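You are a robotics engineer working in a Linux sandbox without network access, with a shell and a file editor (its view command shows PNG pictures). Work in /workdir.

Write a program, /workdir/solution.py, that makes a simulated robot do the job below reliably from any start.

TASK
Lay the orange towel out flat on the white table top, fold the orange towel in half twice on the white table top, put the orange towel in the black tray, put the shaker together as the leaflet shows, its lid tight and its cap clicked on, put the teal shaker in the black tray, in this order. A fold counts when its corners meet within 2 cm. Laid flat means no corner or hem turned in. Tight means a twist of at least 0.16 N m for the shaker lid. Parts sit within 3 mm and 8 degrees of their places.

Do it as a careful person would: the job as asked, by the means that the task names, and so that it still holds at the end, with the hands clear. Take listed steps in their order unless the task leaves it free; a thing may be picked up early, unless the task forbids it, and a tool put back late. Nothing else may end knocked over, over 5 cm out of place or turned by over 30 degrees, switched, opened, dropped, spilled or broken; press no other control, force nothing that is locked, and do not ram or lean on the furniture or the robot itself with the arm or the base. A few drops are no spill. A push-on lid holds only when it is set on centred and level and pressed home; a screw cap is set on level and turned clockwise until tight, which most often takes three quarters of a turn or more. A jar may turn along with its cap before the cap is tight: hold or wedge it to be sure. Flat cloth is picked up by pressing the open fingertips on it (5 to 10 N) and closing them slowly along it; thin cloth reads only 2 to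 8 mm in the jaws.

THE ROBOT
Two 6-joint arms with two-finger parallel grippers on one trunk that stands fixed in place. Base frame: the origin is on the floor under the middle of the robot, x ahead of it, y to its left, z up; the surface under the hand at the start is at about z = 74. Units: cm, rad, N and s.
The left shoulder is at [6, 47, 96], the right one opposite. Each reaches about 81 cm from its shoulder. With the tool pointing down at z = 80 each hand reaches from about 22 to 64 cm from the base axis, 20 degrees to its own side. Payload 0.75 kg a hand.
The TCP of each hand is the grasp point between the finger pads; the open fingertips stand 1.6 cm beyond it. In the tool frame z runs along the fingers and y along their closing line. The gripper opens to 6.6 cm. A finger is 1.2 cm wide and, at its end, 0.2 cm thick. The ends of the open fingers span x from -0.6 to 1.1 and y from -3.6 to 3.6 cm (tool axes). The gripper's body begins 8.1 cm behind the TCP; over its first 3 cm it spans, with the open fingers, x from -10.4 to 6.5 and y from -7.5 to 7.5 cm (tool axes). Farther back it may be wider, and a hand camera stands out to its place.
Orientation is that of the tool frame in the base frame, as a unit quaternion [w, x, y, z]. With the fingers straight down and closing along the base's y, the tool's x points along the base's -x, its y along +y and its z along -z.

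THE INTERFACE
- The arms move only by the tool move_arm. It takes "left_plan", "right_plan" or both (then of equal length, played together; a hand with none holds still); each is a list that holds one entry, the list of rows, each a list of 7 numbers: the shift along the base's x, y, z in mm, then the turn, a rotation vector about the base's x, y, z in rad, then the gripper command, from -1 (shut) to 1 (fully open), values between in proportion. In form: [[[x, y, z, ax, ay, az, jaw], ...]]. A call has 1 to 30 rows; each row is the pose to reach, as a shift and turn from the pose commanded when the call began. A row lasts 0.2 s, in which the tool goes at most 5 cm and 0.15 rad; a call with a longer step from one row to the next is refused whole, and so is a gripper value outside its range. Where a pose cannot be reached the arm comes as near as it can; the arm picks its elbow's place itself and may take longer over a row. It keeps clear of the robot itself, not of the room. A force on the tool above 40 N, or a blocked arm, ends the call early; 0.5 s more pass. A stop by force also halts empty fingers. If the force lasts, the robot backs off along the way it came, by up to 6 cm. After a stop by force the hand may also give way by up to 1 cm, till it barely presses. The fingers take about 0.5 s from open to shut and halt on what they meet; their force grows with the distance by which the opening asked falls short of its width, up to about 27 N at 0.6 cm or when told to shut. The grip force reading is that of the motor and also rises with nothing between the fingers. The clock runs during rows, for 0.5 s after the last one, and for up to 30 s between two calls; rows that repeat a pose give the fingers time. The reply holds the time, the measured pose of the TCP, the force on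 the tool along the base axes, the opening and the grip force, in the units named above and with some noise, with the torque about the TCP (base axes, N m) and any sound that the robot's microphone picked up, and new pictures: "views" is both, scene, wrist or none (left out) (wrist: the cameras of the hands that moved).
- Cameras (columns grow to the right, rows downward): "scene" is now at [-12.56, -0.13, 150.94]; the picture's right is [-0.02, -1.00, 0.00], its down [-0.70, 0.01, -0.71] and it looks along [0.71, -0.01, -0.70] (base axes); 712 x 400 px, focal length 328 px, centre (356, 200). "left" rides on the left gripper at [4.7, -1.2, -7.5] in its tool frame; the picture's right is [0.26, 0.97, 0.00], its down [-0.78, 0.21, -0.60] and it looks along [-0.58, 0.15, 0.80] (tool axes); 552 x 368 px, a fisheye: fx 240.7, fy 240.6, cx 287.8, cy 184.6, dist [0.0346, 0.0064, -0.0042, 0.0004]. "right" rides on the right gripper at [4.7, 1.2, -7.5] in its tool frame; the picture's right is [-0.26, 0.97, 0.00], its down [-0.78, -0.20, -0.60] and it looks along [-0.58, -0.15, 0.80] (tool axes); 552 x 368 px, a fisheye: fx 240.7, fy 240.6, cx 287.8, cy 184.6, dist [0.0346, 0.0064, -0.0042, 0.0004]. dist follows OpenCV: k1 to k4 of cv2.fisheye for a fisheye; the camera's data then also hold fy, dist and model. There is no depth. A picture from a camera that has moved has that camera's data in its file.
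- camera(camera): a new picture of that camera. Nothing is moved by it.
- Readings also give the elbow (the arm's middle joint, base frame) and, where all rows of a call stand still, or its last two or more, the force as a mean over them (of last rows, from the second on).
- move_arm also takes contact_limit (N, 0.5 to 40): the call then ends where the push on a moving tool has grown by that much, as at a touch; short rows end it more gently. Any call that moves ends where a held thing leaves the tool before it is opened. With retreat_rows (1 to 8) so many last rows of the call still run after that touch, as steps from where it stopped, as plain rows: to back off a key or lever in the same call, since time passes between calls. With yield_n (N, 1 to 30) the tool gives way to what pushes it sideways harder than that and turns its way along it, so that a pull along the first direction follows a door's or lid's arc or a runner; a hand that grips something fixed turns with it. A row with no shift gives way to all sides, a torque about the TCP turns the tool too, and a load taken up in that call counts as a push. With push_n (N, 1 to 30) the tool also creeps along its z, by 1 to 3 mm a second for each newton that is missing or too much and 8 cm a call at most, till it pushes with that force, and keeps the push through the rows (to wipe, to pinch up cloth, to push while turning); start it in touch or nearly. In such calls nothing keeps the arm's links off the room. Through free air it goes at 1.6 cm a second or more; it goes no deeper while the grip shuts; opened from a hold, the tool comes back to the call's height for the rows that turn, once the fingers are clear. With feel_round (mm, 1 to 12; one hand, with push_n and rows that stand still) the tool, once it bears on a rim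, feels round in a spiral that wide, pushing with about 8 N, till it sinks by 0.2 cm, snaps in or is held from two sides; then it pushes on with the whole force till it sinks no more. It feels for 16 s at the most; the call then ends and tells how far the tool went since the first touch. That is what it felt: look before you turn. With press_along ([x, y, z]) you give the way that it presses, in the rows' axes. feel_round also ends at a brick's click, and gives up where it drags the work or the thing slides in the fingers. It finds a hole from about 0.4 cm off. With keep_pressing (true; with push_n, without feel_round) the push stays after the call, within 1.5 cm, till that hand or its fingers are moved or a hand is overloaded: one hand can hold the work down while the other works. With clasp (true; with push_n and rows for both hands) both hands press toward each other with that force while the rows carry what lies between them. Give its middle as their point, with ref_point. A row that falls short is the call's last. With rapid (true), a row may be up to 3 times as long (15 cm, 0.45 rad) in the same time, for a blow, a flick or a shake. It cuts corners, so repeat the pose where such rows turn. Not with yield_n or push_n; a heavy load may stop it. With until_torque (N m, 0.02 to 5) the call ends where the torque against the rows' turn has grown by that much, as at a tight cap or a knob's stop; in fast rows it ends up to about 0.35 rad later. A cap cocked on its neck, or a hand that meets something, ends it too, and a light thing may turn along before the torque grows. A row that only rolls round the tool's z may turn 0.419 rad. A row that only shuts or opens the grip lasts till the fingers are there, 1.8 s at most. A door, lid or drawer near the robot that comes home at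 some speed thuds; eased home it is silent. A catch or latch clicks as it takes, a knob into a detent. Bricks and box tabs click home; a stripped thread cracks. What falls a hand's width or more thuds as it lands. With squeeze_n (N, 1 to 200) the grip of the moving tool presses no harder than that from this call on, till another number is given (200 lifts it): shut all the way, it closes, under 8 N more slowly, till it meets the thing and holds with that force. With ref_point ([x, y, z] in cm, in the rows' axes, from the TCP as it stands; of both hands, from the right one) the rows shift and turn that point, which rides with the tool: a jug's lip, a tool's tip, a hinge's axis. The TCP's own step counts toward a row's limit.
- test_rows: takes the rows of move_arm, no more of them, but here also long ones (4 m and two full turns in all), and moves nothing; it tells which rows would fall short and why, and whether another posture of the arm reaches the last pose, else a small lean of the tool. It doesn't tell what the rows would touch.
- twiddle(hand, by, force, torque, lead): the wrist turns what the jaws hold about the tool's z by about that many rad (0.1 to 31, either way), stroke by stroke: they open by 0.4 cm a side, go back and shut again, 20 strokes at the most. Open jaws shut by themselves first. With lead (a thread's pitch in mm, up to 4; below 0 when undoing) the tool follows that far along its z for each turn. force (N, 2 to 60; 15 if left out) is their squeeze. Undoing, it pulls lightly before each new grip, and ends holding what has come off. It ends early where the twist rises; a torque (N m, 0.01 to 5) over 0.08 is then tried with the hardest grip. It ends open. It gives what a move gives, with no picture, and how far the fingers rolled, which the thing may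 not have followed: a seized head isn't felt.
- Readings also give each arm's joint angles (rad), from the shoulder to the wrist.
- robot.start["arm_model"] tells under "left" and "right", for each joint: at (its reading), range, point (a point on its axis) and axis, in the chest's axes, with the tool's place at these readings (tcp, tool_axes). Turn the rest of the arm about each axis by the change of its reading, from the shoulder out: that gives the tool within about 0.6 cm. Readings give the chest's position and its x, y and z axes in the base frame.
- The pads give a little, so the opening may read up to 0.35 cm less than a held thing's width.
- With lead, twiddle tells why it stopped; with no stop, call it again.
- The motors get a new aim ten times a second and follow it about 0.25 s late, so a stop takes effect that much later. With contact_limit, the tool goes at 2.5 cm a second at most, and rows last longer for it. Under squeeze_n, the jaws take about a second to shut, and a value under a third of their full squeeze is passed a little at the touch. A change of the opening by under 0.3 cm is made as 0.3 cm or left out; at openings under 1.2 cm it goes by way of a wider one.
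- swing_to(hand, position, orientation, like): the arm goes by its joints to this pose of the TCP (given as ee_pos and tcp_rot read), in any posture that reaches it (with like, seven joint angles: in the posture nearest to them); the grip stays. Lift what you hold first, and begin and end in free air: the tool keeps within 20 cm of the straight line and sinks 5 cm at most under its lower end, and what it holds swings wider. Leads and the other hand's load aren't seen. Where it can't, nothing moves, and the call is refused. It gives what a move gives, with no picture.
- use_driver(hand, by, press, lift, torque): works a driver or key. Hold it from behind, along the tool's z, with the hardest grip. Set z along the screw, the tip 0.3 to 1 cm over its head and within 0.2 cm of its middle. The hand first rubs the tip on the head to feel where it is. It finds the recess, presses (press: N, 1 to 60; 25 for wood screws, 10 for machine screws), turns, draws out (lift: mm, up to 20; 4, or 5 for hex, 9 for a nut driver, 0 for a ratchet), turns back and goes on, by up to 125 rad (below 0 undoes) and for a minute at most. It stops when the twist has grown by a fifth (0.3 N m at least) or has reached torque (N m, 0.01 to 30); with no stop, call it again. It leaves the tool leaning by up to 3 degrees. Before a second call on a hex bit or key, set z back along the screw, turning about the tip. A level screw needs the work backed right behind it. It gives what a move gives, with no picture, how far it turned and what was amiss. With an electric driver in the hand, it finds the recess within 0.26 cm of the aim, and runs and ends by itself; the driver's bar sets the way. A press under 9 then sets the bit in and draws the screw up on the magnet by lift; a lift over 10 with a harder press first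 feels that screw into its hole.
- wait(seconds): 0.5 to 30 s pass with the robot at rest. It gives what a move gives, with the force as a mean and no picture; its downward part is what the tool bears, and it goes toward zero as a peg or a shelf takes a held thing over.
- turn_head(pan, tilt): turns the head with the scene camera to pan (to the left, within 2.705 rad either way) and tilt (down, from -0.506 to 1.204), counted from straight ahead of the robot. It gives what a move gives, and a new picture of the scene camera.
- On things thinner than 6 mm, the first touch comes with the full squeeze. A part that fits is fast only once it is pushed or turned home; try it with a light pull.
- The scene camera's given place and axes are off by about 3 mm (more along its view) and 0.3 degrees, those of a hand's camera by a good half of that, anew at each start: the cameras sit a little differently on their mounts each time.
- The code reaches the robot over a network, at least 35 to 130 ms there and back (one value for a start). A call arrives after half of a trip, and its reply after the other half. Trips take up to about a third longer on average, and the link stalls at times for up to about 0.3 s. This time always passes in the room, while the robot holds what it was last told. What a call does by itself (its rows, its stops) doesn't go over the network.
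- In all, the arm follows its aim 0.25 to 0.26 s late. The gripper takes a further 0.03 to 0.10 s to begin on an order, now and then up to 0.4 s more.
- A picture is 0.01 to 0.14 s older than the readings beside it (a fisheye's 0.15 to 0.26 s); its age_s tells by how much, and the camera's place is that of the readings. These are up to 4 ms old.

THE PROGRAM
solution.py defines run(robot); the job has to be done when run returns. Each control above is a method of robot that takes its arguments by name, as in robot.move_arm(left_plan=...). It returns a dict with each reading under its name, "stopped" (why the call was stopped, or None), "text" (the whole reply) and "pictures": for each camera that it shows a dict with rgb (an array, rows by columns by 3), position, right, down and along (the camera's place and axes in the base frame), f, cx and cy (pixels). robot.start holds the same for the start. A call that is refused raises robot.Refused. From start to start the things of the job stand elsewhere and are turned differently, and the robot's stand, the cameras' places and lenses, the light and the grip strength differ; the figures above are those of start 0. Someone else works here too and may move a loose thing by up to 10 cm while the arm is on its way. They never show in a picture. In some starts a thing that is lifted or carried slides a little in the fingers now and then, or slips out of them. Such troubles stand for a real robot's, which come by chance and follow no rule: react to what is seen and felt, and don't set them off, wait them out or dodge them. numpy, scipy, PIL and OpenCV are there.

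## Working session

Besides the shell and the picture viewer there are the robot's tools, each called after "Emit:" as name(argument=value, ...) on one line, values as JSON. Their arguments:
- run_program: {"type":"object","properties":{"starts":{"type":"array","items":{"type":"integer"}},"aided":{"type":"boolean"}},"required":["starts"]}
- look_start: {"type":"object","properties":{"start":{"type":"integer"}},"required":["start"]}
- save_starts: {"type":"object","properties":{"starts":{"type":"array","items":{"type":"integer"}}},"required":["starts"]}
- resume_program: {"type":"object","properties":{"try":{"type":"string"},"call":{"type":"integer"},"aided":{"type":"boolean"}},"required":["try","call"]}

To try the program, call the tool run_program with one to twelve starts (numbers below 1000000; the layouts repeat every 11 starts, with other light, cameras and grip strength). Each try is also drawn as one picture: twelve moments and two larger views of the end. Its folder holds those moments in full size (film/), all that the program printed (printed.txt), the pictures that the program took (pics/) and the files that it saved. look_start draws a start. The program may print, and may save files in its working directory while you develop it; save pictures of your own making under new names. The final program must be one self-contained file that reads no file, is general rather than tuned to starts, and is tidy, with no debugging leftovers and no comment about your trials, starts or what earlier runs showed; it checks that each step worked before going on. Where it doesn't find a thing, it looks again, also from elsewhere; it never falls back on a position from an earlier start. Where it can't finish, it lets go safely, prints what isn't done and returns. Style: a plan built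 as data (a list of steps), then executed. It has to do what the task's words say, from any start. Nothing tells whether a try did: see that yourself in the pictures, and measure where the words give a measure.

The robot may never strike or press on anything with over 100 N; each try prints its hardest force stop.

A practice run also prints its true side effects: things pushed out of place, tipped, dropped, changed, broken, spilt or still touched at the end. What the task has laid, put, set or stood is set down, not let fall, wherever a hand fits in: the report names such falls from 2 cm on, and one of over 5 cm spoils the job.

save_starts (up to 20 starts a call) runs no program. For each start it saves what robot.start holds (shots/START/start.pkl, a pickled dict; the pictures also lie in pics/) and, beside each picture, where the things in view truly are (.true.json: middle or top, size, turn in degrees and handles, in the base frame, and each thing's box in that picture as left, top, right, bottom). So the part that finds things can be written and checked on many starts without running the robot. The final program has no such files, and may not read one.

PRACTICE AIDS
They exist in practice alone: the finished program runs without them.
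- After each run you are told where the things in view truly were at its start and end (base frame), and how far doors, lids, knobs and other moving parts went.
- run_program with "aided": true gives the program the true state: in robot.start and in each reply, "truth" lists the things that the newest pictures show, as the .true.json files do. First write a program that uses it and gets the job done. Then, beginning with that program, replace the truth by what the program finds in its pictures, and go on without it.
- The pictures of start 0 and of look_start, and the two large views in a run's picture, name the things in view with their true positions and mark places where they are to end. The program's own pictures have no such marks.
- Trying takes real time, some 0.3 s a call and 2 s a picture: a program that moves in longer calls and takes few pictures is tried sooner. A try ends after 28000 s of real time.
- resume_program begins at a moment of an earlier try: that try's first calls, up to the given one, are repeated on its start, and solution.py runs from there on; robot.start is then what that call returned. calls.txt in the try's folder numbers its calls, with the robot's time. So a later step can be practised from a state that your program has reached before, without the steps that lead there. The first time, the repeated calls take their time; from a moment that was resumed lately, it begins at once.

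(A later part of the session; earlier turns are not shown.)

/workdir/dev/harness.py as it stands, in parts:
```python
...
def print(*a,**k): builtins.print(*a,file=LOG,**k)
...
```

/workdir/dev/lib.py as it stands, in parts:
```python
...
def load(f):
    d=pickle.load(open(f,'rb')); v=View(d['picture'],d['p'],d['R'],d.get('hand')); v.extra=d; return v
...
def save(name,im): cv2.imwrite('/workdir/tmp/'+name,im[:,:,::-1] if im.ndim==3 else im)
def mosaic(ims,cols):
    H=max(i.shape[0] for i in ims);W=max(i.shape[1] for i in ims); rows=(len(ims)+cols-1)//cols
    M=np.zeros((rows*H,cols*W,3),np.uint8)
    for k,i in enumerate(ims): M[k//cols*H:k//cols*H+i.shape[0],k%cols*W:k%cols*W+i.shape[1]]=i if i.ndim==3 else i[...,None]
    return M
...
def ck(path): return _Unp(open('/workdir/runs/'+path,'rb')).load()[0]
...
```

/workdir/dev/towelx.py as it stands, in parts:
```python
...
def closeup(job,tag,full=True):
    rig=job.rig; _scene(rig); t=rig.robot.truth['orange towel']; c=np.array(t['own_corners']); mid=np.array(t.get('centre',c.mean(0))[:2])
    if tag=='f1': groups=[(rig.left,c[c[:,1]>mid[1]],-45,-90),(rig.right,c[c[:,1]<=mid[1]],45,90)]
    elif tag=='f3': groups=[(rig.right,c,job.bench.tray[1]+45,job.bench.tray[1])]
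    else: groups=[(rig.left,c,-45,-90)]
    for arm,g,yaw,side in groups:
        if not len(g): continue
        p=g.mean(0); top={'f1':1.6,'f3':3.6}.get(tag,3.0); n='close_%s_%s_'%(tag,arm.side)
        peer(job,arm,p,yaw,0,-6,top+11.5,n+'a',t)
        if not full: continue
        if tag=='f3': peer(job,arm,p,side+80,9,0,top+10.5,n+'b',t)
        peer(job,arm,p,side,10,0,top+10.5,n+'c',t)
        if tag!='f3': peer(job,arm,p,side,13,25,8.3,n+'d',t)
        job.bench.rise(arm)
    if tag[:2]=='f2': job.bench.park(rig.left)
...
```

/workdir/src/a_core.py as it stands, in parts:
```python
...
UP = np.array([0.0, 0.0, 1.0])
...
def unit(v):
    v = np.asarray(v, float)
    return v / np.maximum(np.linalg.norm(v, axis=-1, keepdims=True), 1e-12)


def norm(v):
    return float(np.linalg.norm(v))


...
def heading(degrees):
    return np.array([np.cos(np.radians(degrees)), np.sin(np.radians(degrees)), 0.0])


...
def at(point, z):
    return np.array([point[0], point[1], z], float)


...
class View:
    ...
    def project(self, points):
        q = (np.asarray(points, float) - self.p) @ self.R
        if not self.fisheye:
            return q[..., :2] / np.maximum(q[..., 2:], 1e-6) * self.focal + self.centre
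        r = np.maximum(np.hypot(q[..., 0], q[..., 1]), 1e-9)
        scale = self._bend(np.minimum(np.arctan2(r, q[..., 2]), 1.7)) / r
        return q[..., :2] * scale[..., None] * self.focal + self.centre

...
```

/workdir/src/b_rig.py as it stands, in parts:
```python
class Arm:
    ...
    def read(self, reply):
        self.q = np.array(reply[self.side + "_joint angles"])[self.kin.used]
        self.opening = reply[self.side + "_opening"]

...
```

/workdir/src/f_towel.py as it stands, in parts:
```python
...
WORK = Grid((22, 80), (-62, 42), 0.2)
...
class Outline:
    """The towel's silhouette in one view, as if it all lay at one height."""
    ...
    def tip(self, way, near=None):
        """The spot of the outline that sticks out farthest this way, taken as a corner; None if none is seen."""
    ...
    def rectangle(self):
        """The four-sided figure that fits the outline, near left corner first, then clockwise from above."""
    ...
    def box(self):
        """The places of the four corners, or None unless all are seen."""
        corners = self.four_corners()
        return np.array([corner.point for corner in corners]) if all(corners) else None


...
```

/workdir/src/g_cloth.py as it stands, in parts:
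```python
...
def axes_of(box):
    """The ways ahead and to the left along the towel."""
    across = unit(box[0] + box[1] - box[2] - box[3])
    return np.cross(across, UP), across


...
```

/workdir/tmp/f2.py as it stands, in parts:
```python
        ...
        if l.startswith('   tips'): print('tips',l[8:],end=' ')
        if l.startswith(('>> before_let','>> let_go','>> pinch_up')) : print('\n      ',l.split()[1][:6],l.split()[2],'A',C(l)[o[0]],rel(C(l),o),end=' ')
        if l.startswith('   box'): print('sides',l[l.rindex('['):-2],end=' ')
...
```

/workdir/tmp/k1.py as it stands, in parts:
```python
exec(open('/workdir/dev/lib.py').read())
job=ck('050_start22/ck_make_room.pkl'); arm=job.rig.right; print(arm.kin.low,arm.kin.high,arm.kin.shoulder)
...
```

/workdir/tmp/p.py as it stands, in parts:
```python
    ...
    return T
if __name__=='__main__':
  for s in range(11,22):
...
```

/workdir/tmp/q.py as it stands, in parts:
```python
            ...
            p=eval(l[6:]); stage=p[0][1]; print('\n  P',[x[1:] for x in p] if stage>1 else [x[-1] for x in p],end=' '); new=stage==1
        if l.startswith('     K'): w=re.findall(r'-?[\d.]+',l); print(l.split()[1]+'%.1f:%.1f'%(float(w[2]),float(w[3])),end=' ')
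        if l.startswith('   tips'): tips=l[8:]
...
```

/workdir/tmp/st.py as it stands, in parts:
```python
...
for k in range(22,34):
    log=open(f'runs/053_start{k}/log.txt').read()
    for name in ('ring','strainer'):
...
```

```bash
cd /workdir; python3 tmp/q.py 053 | grep "==\|fold_\|stow_\|trailed" | sed 's/<CHECK[^>]*>//; s/<trouble[^>]*>//' | cut -c1-150
```

```text
== 053_start22 VARIANT 12.0 sides [14.7 , 27.14, 17.35, 25.78] <[76] move_arm STOPPED: stopped in row 7 (right hand): the held thing l> 
     fold_leng c296 B(0.8 0.1 z1.8) C-D(-0.5 1.3 z1.2)   <[321] move_arm STOPPED: stopped in row 6 (right hand): the force on th> 
     fold_cros c341 A[31.5  2.   0.3] B(0.5 0.0 z1.0) C(0.2 0.4 z1.8) D(0.3 -0.7 z2.1)   
     trailed   c370 A[ 42.9 -45.4   0.7] B(0.1 0.3 z1.5) C(-0.2 0.2 z2.1) D(0.8 -0.6 z2.4)  
     stow_towe c382 A[ 37.7 -46.4   0.7] B(0.1 0.3 z1.5) C(-0.3 0.2 z2.1) D(0.7 -0.6 z2.4)   <CHECK stand_bottle True c440 t802> <CHECK ball True c495
== 053_start23 VARIANT 16.0 sides [21.92, 27.47, 21.61, 31.7 ] 
     fold_leng c307 B(-4.7 0.0 z0.5) C-D(-3.1 1.6 z0.3)   sides [15.29, 45.01, 15.77, 44.17]  
     fold_leng c485 B(0.1 0.6 z0.8) C-D(-1.2 1.4 z1.0)   
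     fold_cros c539 A[31.8 -0.3  0.3] B(0.4 1.1 z0.7) C(-0.9 2.4 z0.9) D(-0.1 1.7 z1.7)   
     trailed   c568 A[ 46.6 -50.9   0.7] B(-1.0 0.4 z1.2) C(-2.5 -0.7 z1.4) D(-1.5 -0.4 z2.2)  
     stow_towe c580 A[ 40.5 -49.6   0.8] B(-1.1 0.5 z1.2) C(-2.6 -0.7 z1.4) D(-1.6 -0.3 z2.2)   <CHECK stand_bottle True c616 t1185> <CHECK ball True 
== 053_start24 VARIANT 12.0 sides [20.76, 25.98, 14.46, 30.91] <[70] move_arm STOPPED: stopped in row 8 (right hand): the held thing l> 
     fold_leng c206 B(0.6 0.8 z1.0) C-D(0.0 0.6 z1.6)   <[241] move_arm STOPPED: stopped in row 5 (right hand): the force on th> 
     fold_cros c261 A[28. -5.  1.] B(0.6 0.6 z1.1) C(2.7 1.6 z0.9) D(2.3 -0.7 z5.6)   
     trailed   c288 A[ 46.7 -50.6   1.2] B(0.4 0.1 z1.7) C(-0.4 2.6 z1.3) D(2.1 0.3 z5.4)  
     stow_towe c300 A[ 42.2 -51.9   1.1] B(0.4 0.2 z1.6) C(-0.5 2.7 z1.4) D(2.0 0.7 z5.2)   <CHECK stand_bottle True c333 t622> <CHECK ball True c395 
== 053_start25 VARIANT 16.0 <CHECK stand_bottle True c147 t219> <CHECK ball True c213 t315> <CHECK ring True c295 t416> <CHECK strainer False c333 t46
== 053_start26 VARIANT 12.0 <CHECK stand_bottle True c154 t243> <CHECK ball True c211 t333> <CHECK ring True c250 t390> <CHECK strainer True c299 t454
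     fold_leng c755 B(-4.5 -1.0 z0.6) C-D(0.3 -0.1 z1.2)   
== 053_start27 VARIANT 16.0<[18] move_arm STOPPED: stopped in row 11 (left hand): the held thing l>   sides [19.69, 29.42, 14.89, 25.76] 
     fold_leng c351 B(0.0 0.8 z1.0) C-D(-3.3 1.8 z0.7)   sides [15.2 , 44.57, 15.02, 44.6 ] 
     fold_leng c430 B(-0.2 1.5 z1.6) C-D(-0.3 1.3 z1.2)   <[455] move_arm STOPPED: stopped in row 3 (right hand): the force on th> 
     fold_cros c475 A[29.8 -3.6  0.3] B(-0.2 1.4 z1.5) C(0.8 2.5 z1.3) D(1.1 0.5 z3.0)   
     trailed   c502 A[ 45.6 -51.    0.7] B(-0.6 -0.3 z1.7) C(-1.3 0.3 z1.8) D(0.2 0.6 z3.1)  
     stow_towe c514 A[ 41.4 -52.4   0.7] B(-0.6 -0.3 z1.8) C(-1.5 0.4 z1.8) D(0.2 0.7 z3.1)   <CHECK stand_bottle True c572 t1066> <CHECK ball True c6
== 053_start28 VARIANT 12.0 <CHECK stand_bottle True c96 t148> <CHECK ball True c147 t229> <CHECK ring True c185 t282> <CHECK strainer True c220 t330>
     fold_leng c514 B(-0.1 1.6 z1.0) C-D(-0.1 0.9 z1.1)   
     fold_cros c568 A[30.2  1.6  0.3] B(-0.1 1.4 z1.3) C(0.5 1.3 z1.7) D(0.9 0.1 z2.6)   sides [14.87, 21.91, 15.67, 23.23] <[585] move_arm STOPPED: s
== 053_start29 VARIANT 16.0 sides [15.49, 27.19, 16.22, 25.77] 
     fold_leng c211 B(0.4 0.6 z0.8) C-D(-0.5 1.4 z1.8)   
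     fold_cros c265 A[30.1 -0.3  0.3] B(0.3 0.6 z0.9) C(-0.8 0.4 z1.8) D(-0.1 -0.5 z2.6)   
     trailed   c294 A[ 35.4 -48.5   0.7] B(0.0 0.3 z1.3) C(-0.5 -0.6 z2.0) D(1.0 -0.9 z2.7)  
     stow_towe c306 A[ 31.8 -48.4   0.7] B(-0.1 0.3 z1.3) C(-0.6 -0.6 z2.0) D(1.0 -0.8 z2.7)   <CHECK stand_bottle True c367 t674> <CHECK ball True c4
== 053_start30 VARIANT 12.0 sides [23.59, 32.69, 11.25, 25.88] 
     fold_leng c297 B(0.1 0.4 z1.1) C-D(0.0 1.3 z1.0)   <[304] move_arm STOPPED: stopped in row 8 (left hand): the force on the> <[322] move_arm STOPP
     fold_cros c342 A[28.5  3.1  0.3] B(0.0 0.2 z0.9) C(0.0 1.0 z1.7) D(0.5 -2.0 z2.9)   
     trailed   c371 A[ 37.6 -45.7   0.7] B(0.8 -0.2 z1.2) C(0.5 -0.4 z1.9) D(3.1 -0.3 z3.0)  
     stow_towe c383 A[ 32.8 -46.9   0.7] B(0.9 -0.2 z1.2) C(0.6 -0.4 z1.9) D(3.2 -0.4 z2.9)   <CHECK stand_bottle True c419 t783> <CHECK ball True c47
== 053_start31 VARIANT 16.0 <CHECK stand_bottle True c145 t219> <CHECK ball True c214 t322> <CHECK ring True c260 t386> <CHECK strainer False c302 t44
== 053_start32 VARIANT 12.0 sides [15.2 , 27.28, 15.95, 26.  ] 
     fold_leng c245 B(-1.7 0.0 z1.9) C-D(0.1 0.7 z1.0)   
     fold_cros c289 A[31.2  1.8  0.3] B(-2.0 0.0 z1.7) C(-0.4 0.1 z1.5) D(-1.2 -1.6 z1.9)   
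     trailed   c318 A[ 39.4 -43.6   0.7] B(-0.3 -2.2 z2.0) C(0.8 -1.4 z1.8) D(2.2 -3.3 z2.0)  
     stow_towe c330 A[ 35.7 -44.    0.7] B(-0.3 -2.2 z1.9) C(0.7 -1.4 z1.8) D(2.2 -3.3 z2.0)   <CHECK stand_bottle True c389 t676> <CHECK ball True c4
== 053_start33 VARIANT 16.0 sides [15.7 , 27.48, 16.13, 26.01] 
     fold_leng c294 B(1.3 2.0 z1.0) C-D(-1.6 1.5 z0.9)   <[319] move_arm STOPPED: stopped in row 4 (right hand): the force on th> <[320] move_arm STOP
     fold_cros c340 A[27.2  2.   0.5] B(1.3 2.0 z1.0) C(2.6 2.7 z1.4) D(3.9 1.8 z2.0)   
     trailed   c369 A[ 43.6 -48.4   1.1] B(-1.3 1.4 z1.4) C(-1.5 3.0 z1.9) D(0.0 3.4 z2.5)  
     stow_towe c381 A[ 38.5 -47.9   1.1] B(-1.3 1.4 z1.4) C(-1.4 3.0 z1.8) D(0.0 3.4 z2.4)   <CHECK stand_bottle True c440 t841> <CHECK ball True c493
```

```bash
cd /workdir; ls runs/05[023]*/v/*close_f2*a.pkl runs/050*/v/*close*.pkl 2>/dev/null | sed 's/runs.//' | tr '\n' ' '; echo; ls runs/05[23]*/v/*close*.pkl | sed 's/.*close_//' | sort | uniq -c; cat > tmp/sc.py <<'E'
import sys; sys.path.insert(0,'dev')
from lib import *
ims=[]
for k in (22,23,24,27,28,29,30,32,33):
    f=sorted(glob.glob(f'runs/053_start{k}/v/*fold_crosswise_scene.pkl'))[0]; v=load(f)
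    c=np.array(v.extra['truth']['own_corners']); m=v.project(c.mean(0)+[6,-9,0]).astype(int)
    im=cv2.resize(v.rgb[m[1]-40:m[1]+40,m[0]-60:m[0]+60],None,fx=3.4,fy=3.4,interpolation=cv2.INTER_CUBIC)
    cv2.putText(im,str(k),(5,20),0,0.7,(0,0,255),2); ims.append(im)
save('a.png',mosaic(ims,3))
E
python3 tmp/sc.py
```

```text
050_start22/v/046_close_f1_left.pkl 050_start22/v/047_close_f1_right.pkl 050_start22/v/058_close_f2_right.pkl 050_start22/v/071_close_f3_right.pkl 050_start23/v/055_close_f1_left.pkl 050_start24/v/076_close_f1_left.pkl 050_start24/v/077_close_f1_right.pkl 050_start24/v/088_close_f2_right.pkl 050_start24/v/101_close_f3_right.pkl 050_start27/v/078_close_f1_left.pkl 050_start27/v/079_close_f1_right.pkl 050_start27/v/090_close_f2_right.pkl 050_start27/v/103_close_f3_right.pkl 050_start29/v/096_close_f1_left.pkl 050_start29/v/097_close_f1_right.pkl 050_start29/v/108_close_f2_right.pkl 050_start29/v/133_close_f3_right.pkl 050_start30/v/079_close_f1_left.pkl 050_start30/v/080_close_f1_right.pkl 050_start30/v/091_close_f2_right.pkl 050_start30/v/104_close_f3_right.pkl 050_start31/v/089_close_f1_left.pkl 050_start31/v/090_close_f1_right.pkl 050_start31/v/101_close_f2_right.pkl 050_start31/v/114_close_f3_right.pkl 050_start32/v/058_close_f1_left.pkl 050_start32/v/059_close_f1_right.pkl 050_start32/v/070_close_f2_right.pkl 050_start32/v/083_close_f3_right.pkl 050_start33/v/096_close_f1_left.pkl 050_start33/v/097_close_f1_right.pkl 050_start33/v/108_close_f2_right.pkl 050_start33/v/121_close_f3_right.pkl 052_start25/v/035_close_f2_left_a.pkl 053_start22/v/093_close_f2_left_a.pkl 053_start23/v/151_close_f2_left_a.pkl 053_start28/v/145_close_f2_left_a.pkl 053_start29/v/075_close_f2_left_a.pkl 053_start30/v/093_close_f2_left_a.pkl 053_start32/v/077_close_f2_left_a.pkl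 053_start33/v/093_close_f2_left_a.pkl 
     13 f1_left_a.pkl
      1 f1_left_b.pkl
     13 f1_left_c.pkl
     13 f1_left_d.pkl
     13 f1_right_a.pkl
      1 f1_right_b.pkl
     13 f1_right_c.pkl
     13 f1_right_d.pkl
      8 f2_left_a.pkl
      1 f2_left_b.pkl
     10 f2_left_c.pkl
     10 f2_left_d.pkl
      9 f3_right_a.pkl
      9 f3_right_b.pkl
      9 f3_right_c.pkl
```

View /workdir/tmp/a.png

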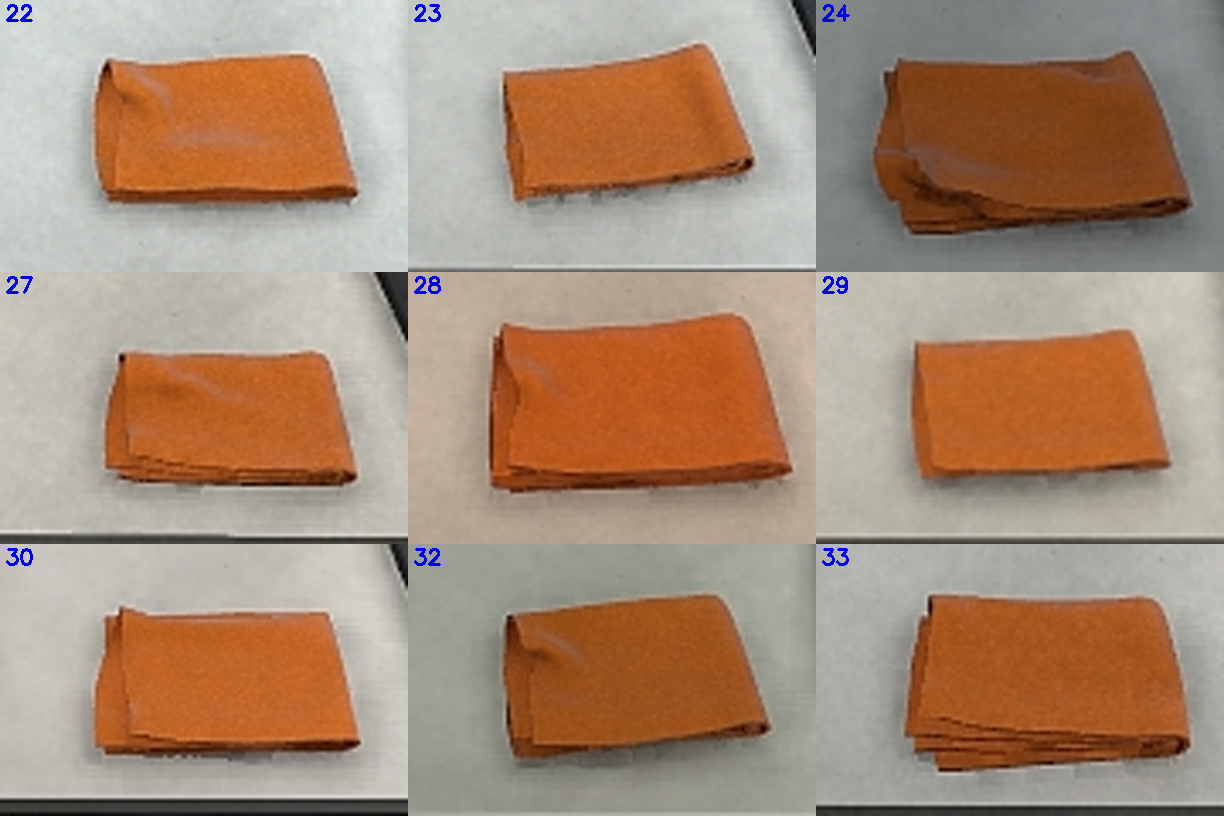

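```bash
cd /workdir; cat > dev/cu.py <<'E'
import sys; sys.path.insert(0,'/workdir/dev')
from lib import *
def crop(f,R=5.0,S=300,mark=True):
    v=load(f); c=np.array(v.extra['truth']['own_corners']); c=c[np.argsort(c[:,2])]
    if '_f1_' in f:
        mid=c[:,1].mean(); c=c[(c[:,1]>mid)==('_left' in f)]
    m=c.mean(0); d=unit(m-v.p); 
    r=unit(np.cross(d,UP)) if abs(d[2])<0.95 else heading(-90); dn=np.cross(d,r)
    s=np.linspace(-R,R,S); pts=m+s[None,:,None]*r+s[:,None,None]*dn
    im=cv2.remap(v.rgb,v.project(pts).astype(np.float32),None,cv2.INTER_CUBIC)
    im=np.clip(im*(235/np.percentile(im[...,0],95)),0,255).astype(np.uint8)
    if mark:
        for k,p in enumerate(c):
            q=v.p+(p-v.p)*((m-v.p)@d)/((p-v.p)@d)-m
            cv2.circle(im,(int((q@r+R)/(2*R)*S),int((q@dn+R)/(2*R)*S)),3,[(0,0,255),(0,255,255),(0,255,0),(255,255,255)][k],1)
    g=max(norm((a-b)[:2]) for a in c for b in c)
    cv2.putText(im,f.split('/')[-3][-2:]+' %.1f'%g,(3,14),0,0.5,(0,255,0),1); return im
if __name__=='__main__':
    fs=sorted(glob.glob('/workdir/runs/%s/v/*close_%s*.pkl'%(sys.argv[1],sys.argv[2])))
    save('a.png',mosaic([crop(f) for f in fs],int(sys.argv[3])))
E
python3 dev/cu.py '053_start2[23479]' f3 6
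```

```text
(no output)
```

View /workdir/tmp/a.png

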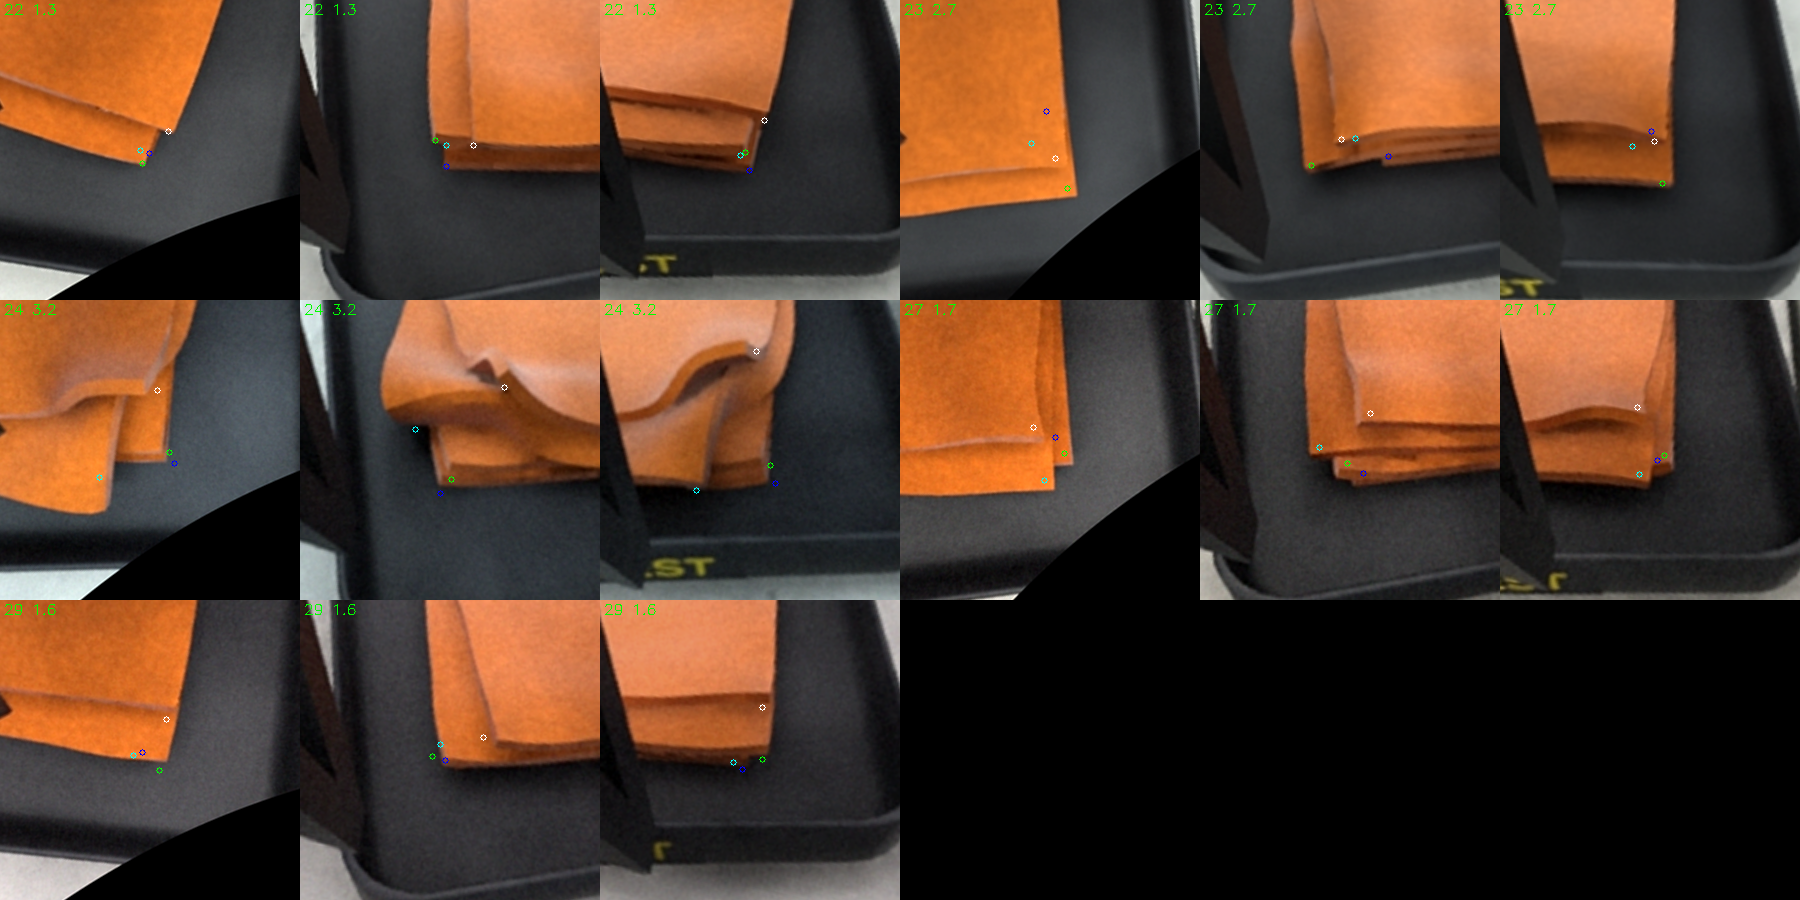

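```bash
cd /workdir; python3 dev/cu.py '053_start*' 'f2_left_[acd]' 6; python3 - <<'E'
import cv2
im=cv2.imread('/workdir/tmp/a.png'); print(im.shape)
E
ls runs/053*/v/*close_f2* | grep pkl | sed 's/runs.053_start//; s/.v.*left//; s/.pkl//' | tr '\n' ' '
```

```text
(1500, 1800, 3)
22_a 22_c 22_d 23_a 23_c 23_d 24_c 24_d 27_c 27_d 28_a 28_c 28_d 29_a 29_c 29_d 30_a 30_c 30_d 32_a 32_c 32_d 33_a 33_c 33_d 
```

View /workdir/tmp/a.png

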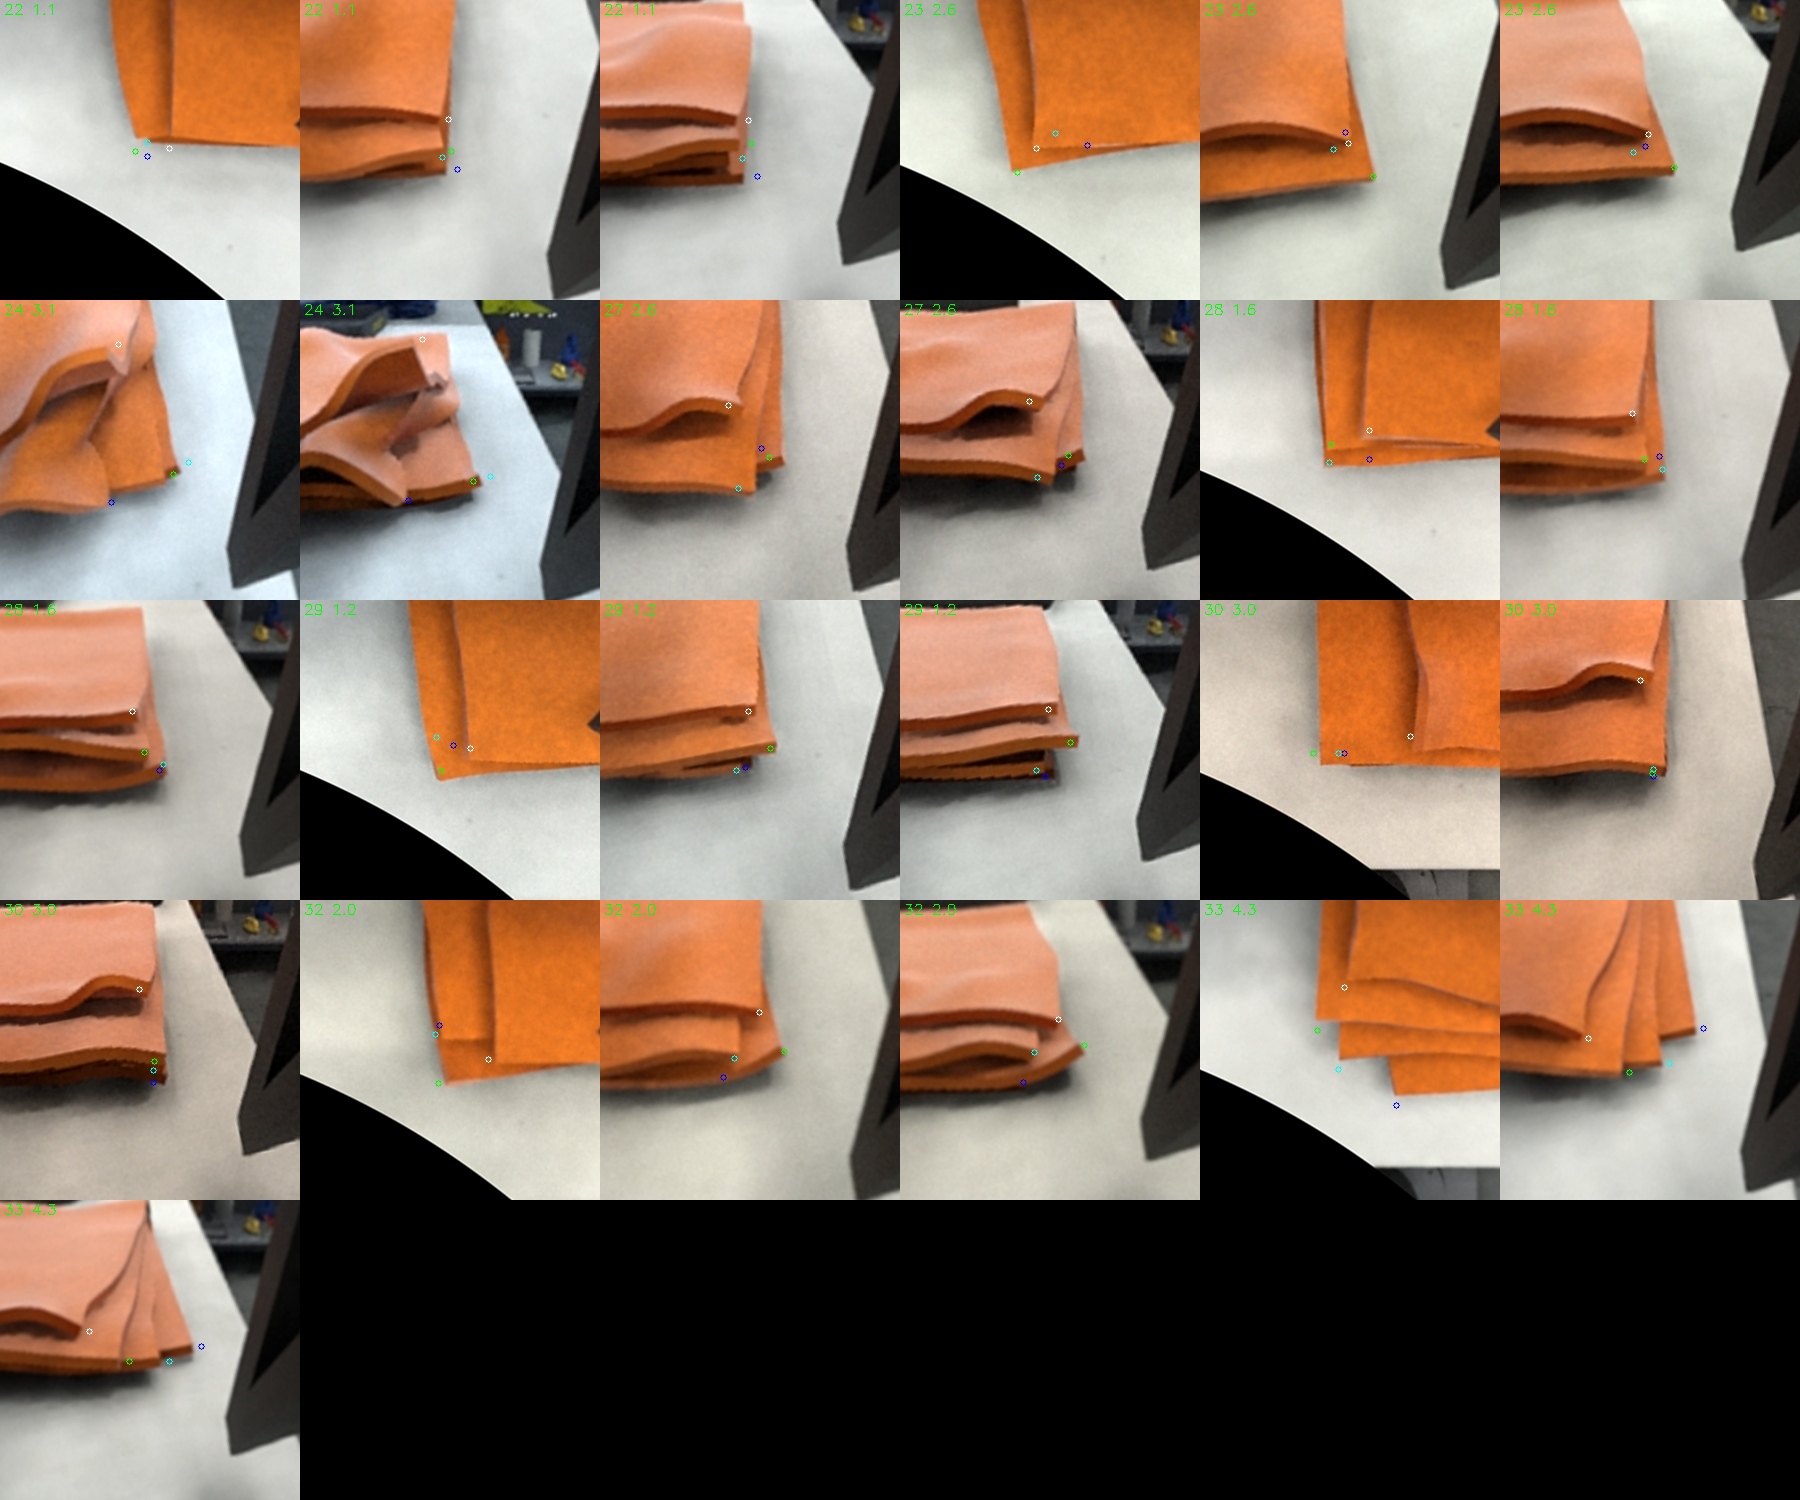

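```bash
cd /workdir; cat > tmp/cons.py <<'E'
import sys,re; sys.path.insert(0,'dev')
from lib import *
def order(log,upto):
    o=None
    for l in log.split('\n'):
        if l.startswith('PINCH'): st=eval(l[6:])[0][1]
        if l.startswith('>> pinch_up') and st==1:
            c=np.array(eval(l[l.index('[['):l.index(']]')+2])); g=np.argsort(-c[:,1]); o=sorted(g[:2],key=lambda k:c[k,0])+sorted(g[2:],key=lambda k:-c[k,0])
        if l.startswith('>> '+upto): return o
for d in sorted(glob.glob('runs/05[03]_start*')):
    fs=sorted(glob.glob(d+'/v/*fold_crosswise_scene.pkl'))
    if not fs: continue
    job=ck('048_start%s/ck_calibrate.pkl'%d[-2:]); job.bench.tray=job.bench.tray[:2]
    v=load(fs[0]); log=open(d+'/log.txt').read(); o=order(log,'fold_crosswise'); A,B,C,D=np.array(v.extra['truth']['own_corners'])[o]
    ol=Outline(job.bench,v,WORK,1.35); box=ol.rectangle(); ahead,across=axes_of(box)
    own=np.c_[(ol.points-box[0])@ahead,(ol.points-box[0])@across]
    S=np.median(own[(own[:,0]>1.5)&(own[:,0]<5)&(own[:,1]<-15)][:,1]); E=np.median(own[(own[:,0]>1.2)&(own[:,0]<3)&(own[:,1]>-5)][:,1])
    u=[(p-box[0])@across for p in (A,B,C,D)]; sh=E-max(u)
    u=np.array(u)+sh
    print(d[5:],'len %.2f'%(E-S),'u',u-E,'outer %.2f inner %.2f all %.2f'%(u[0]+u[3]-2*S,u[1]+u[2]-2*S,u.sum()/2-2*S),'sh %.2f'%sh)
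E
python3 tmp/cons.py
```

```text
050_start22 len 22.38 u [-0.41  0.   -0.42 -1.69] outer 42.66 inner 44.34 all 43.50 sh -0.17
050_start23 len 22.27 u [-1.07 -0.68 -0.   -2.4 ] outer 41.08 inner 43.86 all 42.47 sh -0.67
050_start24 len 21.99 u [-0.83  0.   -0.58 -1.44] outer 41.71 inner 43.41 all 42.56 sh 0.01
050_start27 len 22.19 u [-1.3  -0.9   0.   -1.38] outer 41.70 inner 43.48 all 42.59 sh -0.46
050_start29 len 22.42 u [-2.07 -1.49  0.   -0.41] outer 42.36 inner 43.36 all 42.86 sh -0.16
050_start30 len 22.16 u [-0.27  0.   -2.02 -1.5 ] outer 42.54 inner 42.29 all 42.42 sh -0.19
050_start31 len 22.44 u [-0.78 -0.31  0.   -4.45] outer 39.64 inner 44.57 all 42.10 sh -0.49
050_start32 len 22.60 u [-0.8 -0.3  0.  -1.5] outer 42.91 inner 44.91 all 43.91 sh -0.21
050_start33 len 22.19 u [-0.78 -0.52  0.   -1.68] outer 41.93 inner 43.87 all 42.90 sh -0.56
053_start22 len 22.22 u [-0.39 -0.41  0.   -1.1 ] outer 42.94 inner 44.02 all 43.48 sh 0.10
053_start23 len 23.31 u [-2.51 -1.47  0.   -0.81] outer 43.31 inner 45.15 all 44.23 sh -0.23
053_start24 len 21.84 u [-1.45 -0.88  0.   -2.27] outer 39.96 inner 42.80 all 41.38 sh -0.36
053_start27 len 22.99 u [-2.51 -1.11  0.   -2.  ] outer 41.48 inner 44.88 all 43.18 sh -0.30
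053_start28 len 22.62 u [-1.4   0.   -0.14 -1.36] outer 42.47 inner 45.10 all 43.78 sh -0.10
053_start29 len 22.33 u [-0.58  0.   -0.12 -1.07] outer 43.01 inner 44.53 all 43.77 sh 0.20
053_start30 len 22.85 u [-1.   -0.8   0.   -3.01] outer 41.68 inner 44.89 all 43.29 sh -0.12
053_start32 len 22.38 u [-0.24  0.   -0.09 -1.68] outer 42.83 inner 44.66 all 43.75 sh -0.17
053_start33 len 21.84 u [-2.64 -0.67  0.   -0.93] outer 40.12 inner 43.02 all 41.57 sh -1.48
```

```bash
cd /workdir; cat > tmp/pre.py <<'E'
import sys,re; sys.path.insert(0,'dev')
from lib import *
def C(l): return np.array(eval(l[l.index('[['):l.index(']]')+2]))
for d in sorted(glob.glob('runs/053_start*')):
    L=open(d+'/log.txt').read().split('\n'); st=0
    for l in L:
        if l.startswith('PINCH'): st=eval(l[6:])[0][1]
        if l.startswith('>> pinch_up') and st==1:
            c=C(l); g=np.argsort(-c[:,1]); o=sorted(g[:2],key=lambda k:c[k,0])+sorted(g[2:],key=lambda k:-c[k,0])
        if l.startswith('     K'):
            w=[float(x) for x in re.findall(r'-?[\d.]+',l)]; K=np.array(w[:2]); cK=C(l)[o]
        if l.startswith('>> fold_crosswise'):
            c=C(l)[o]; v=load(sorted(glob.glob(d+'/v/*fold_crosswise_scene.pkl'))[0]); job=ck('048_start%s/ck_calibrate.pkl'%d[-2:]); job.bench.tray=job.bench.tray[:2]
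            ol=Outline(job.bench,v,WORK,0.9); t=ol.tip(heading(135),at(K,74)).point
            print(d[-2:],'K-A',K-cK[0,:2],'K-B',K-cK[1,:2],'A moved',(c[0]-cK[0])[:2],'B moved',(c[1]-cK[1])[:2],'| after-K',t[:2]-K,'C-A',(c[2]-c[0])[:2]); break
E
python3 tmp/pre.py; cat > tmp/sc.py <<'E'
import sys; sys.path.insert(0,'dev')
from lib import *
ims=[]
for k in (22,23,27,28,29,30):
    fs=sorted(glob.glob(f'runs/053_start{k}/v/*.pkl')); i=[n for n,f in enumerate(fs) if 'fold_crosswise_scene' in f][0]
    f=[f for f in fs[:i] if 'scene_c' in f]
    for g in (f[-3],f[-2],f[-1]):
        v=load(g); c=np.array(load(fs[i]).extra['truth']['own_corners']); m=v.project(c.mean(0)+[2,-1,0]).astype(int)
        im=cv2.resize(v.rgb[m[1]-25:m[1]+25,m[0]-25:m[0]+25],None,fx=5,fy=5,interpolation=cv2.INTER_CUBIC)
        cv2.putText(im,str(k),(5,20),0,0.7,(0,0,255),2); ims.append(im)
save('a.png',mosaic(ims,6))
E
python3 tmp/sc.py
```

```text
22 K-A [ 0.13 -0.04] K-B [-0.67  0.16] A moved [-0.1  1.1] B moved [-0.4  1.3] | after-K [-0.13  1.03] C-A [0.2 0.4]
23 K-A [-0.09  0.88] K-B [-0.29 -0.02] A moved [-0.1  1. ] B moved [0.1 1.2] | after-K [-0.7   2.19] C-A [-0.9  2.4]
24 K-A [0.32 0.88] K-B [-0.28  0.28] A moved [0.1 0.5] B moved [0.1 0.5] | after-K [0.18 0.02] C-A [2.7 1.6]
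27 K-A [-0.45  1.04] K-B [-0.35 -0.26] A moved [0.1 0.9] B moved [0. 1.] | after-K [0.35 0.66] C-A [0.8 2.5]
28 K-A [-0.37  1.2 ] K-B [-0.27 -0.2 ] A moved [-0.2  2.1] B moved [-0.2  2.1] | after-K [-0.32  2.3 ] C-A [0.5 1.3]
29 K-A [-0.55  0.45] K-B [-0.85 -0.15] A moved [0.1 0.4] B moved [0.1 0.4] | after-K [-0.3   0.37] C-A [-0.8  0.4]
30 K-A [-0.26  0.08] K-B [-0.36 -0.02] A moved [0.5 0.8] B moved [0.4 0.9] | after-K [0.26 1.55] C-A [0. 1.]
32 K-A [-1.67 -0.26] K-B [-0.07 -0.06] A moved [-0.1  0.5] B moved [-0.5  0.7] | after-K [-0.76  0.3 ] C-A [-0.4  0.1]
33 K-A [2.  1.6] K-B [ 0.8 -0.4] A moved [-0.1  1.2] B moved [0.  1.2] | after-K [-0.1  1.2] C-A [2.6 2.7]
```

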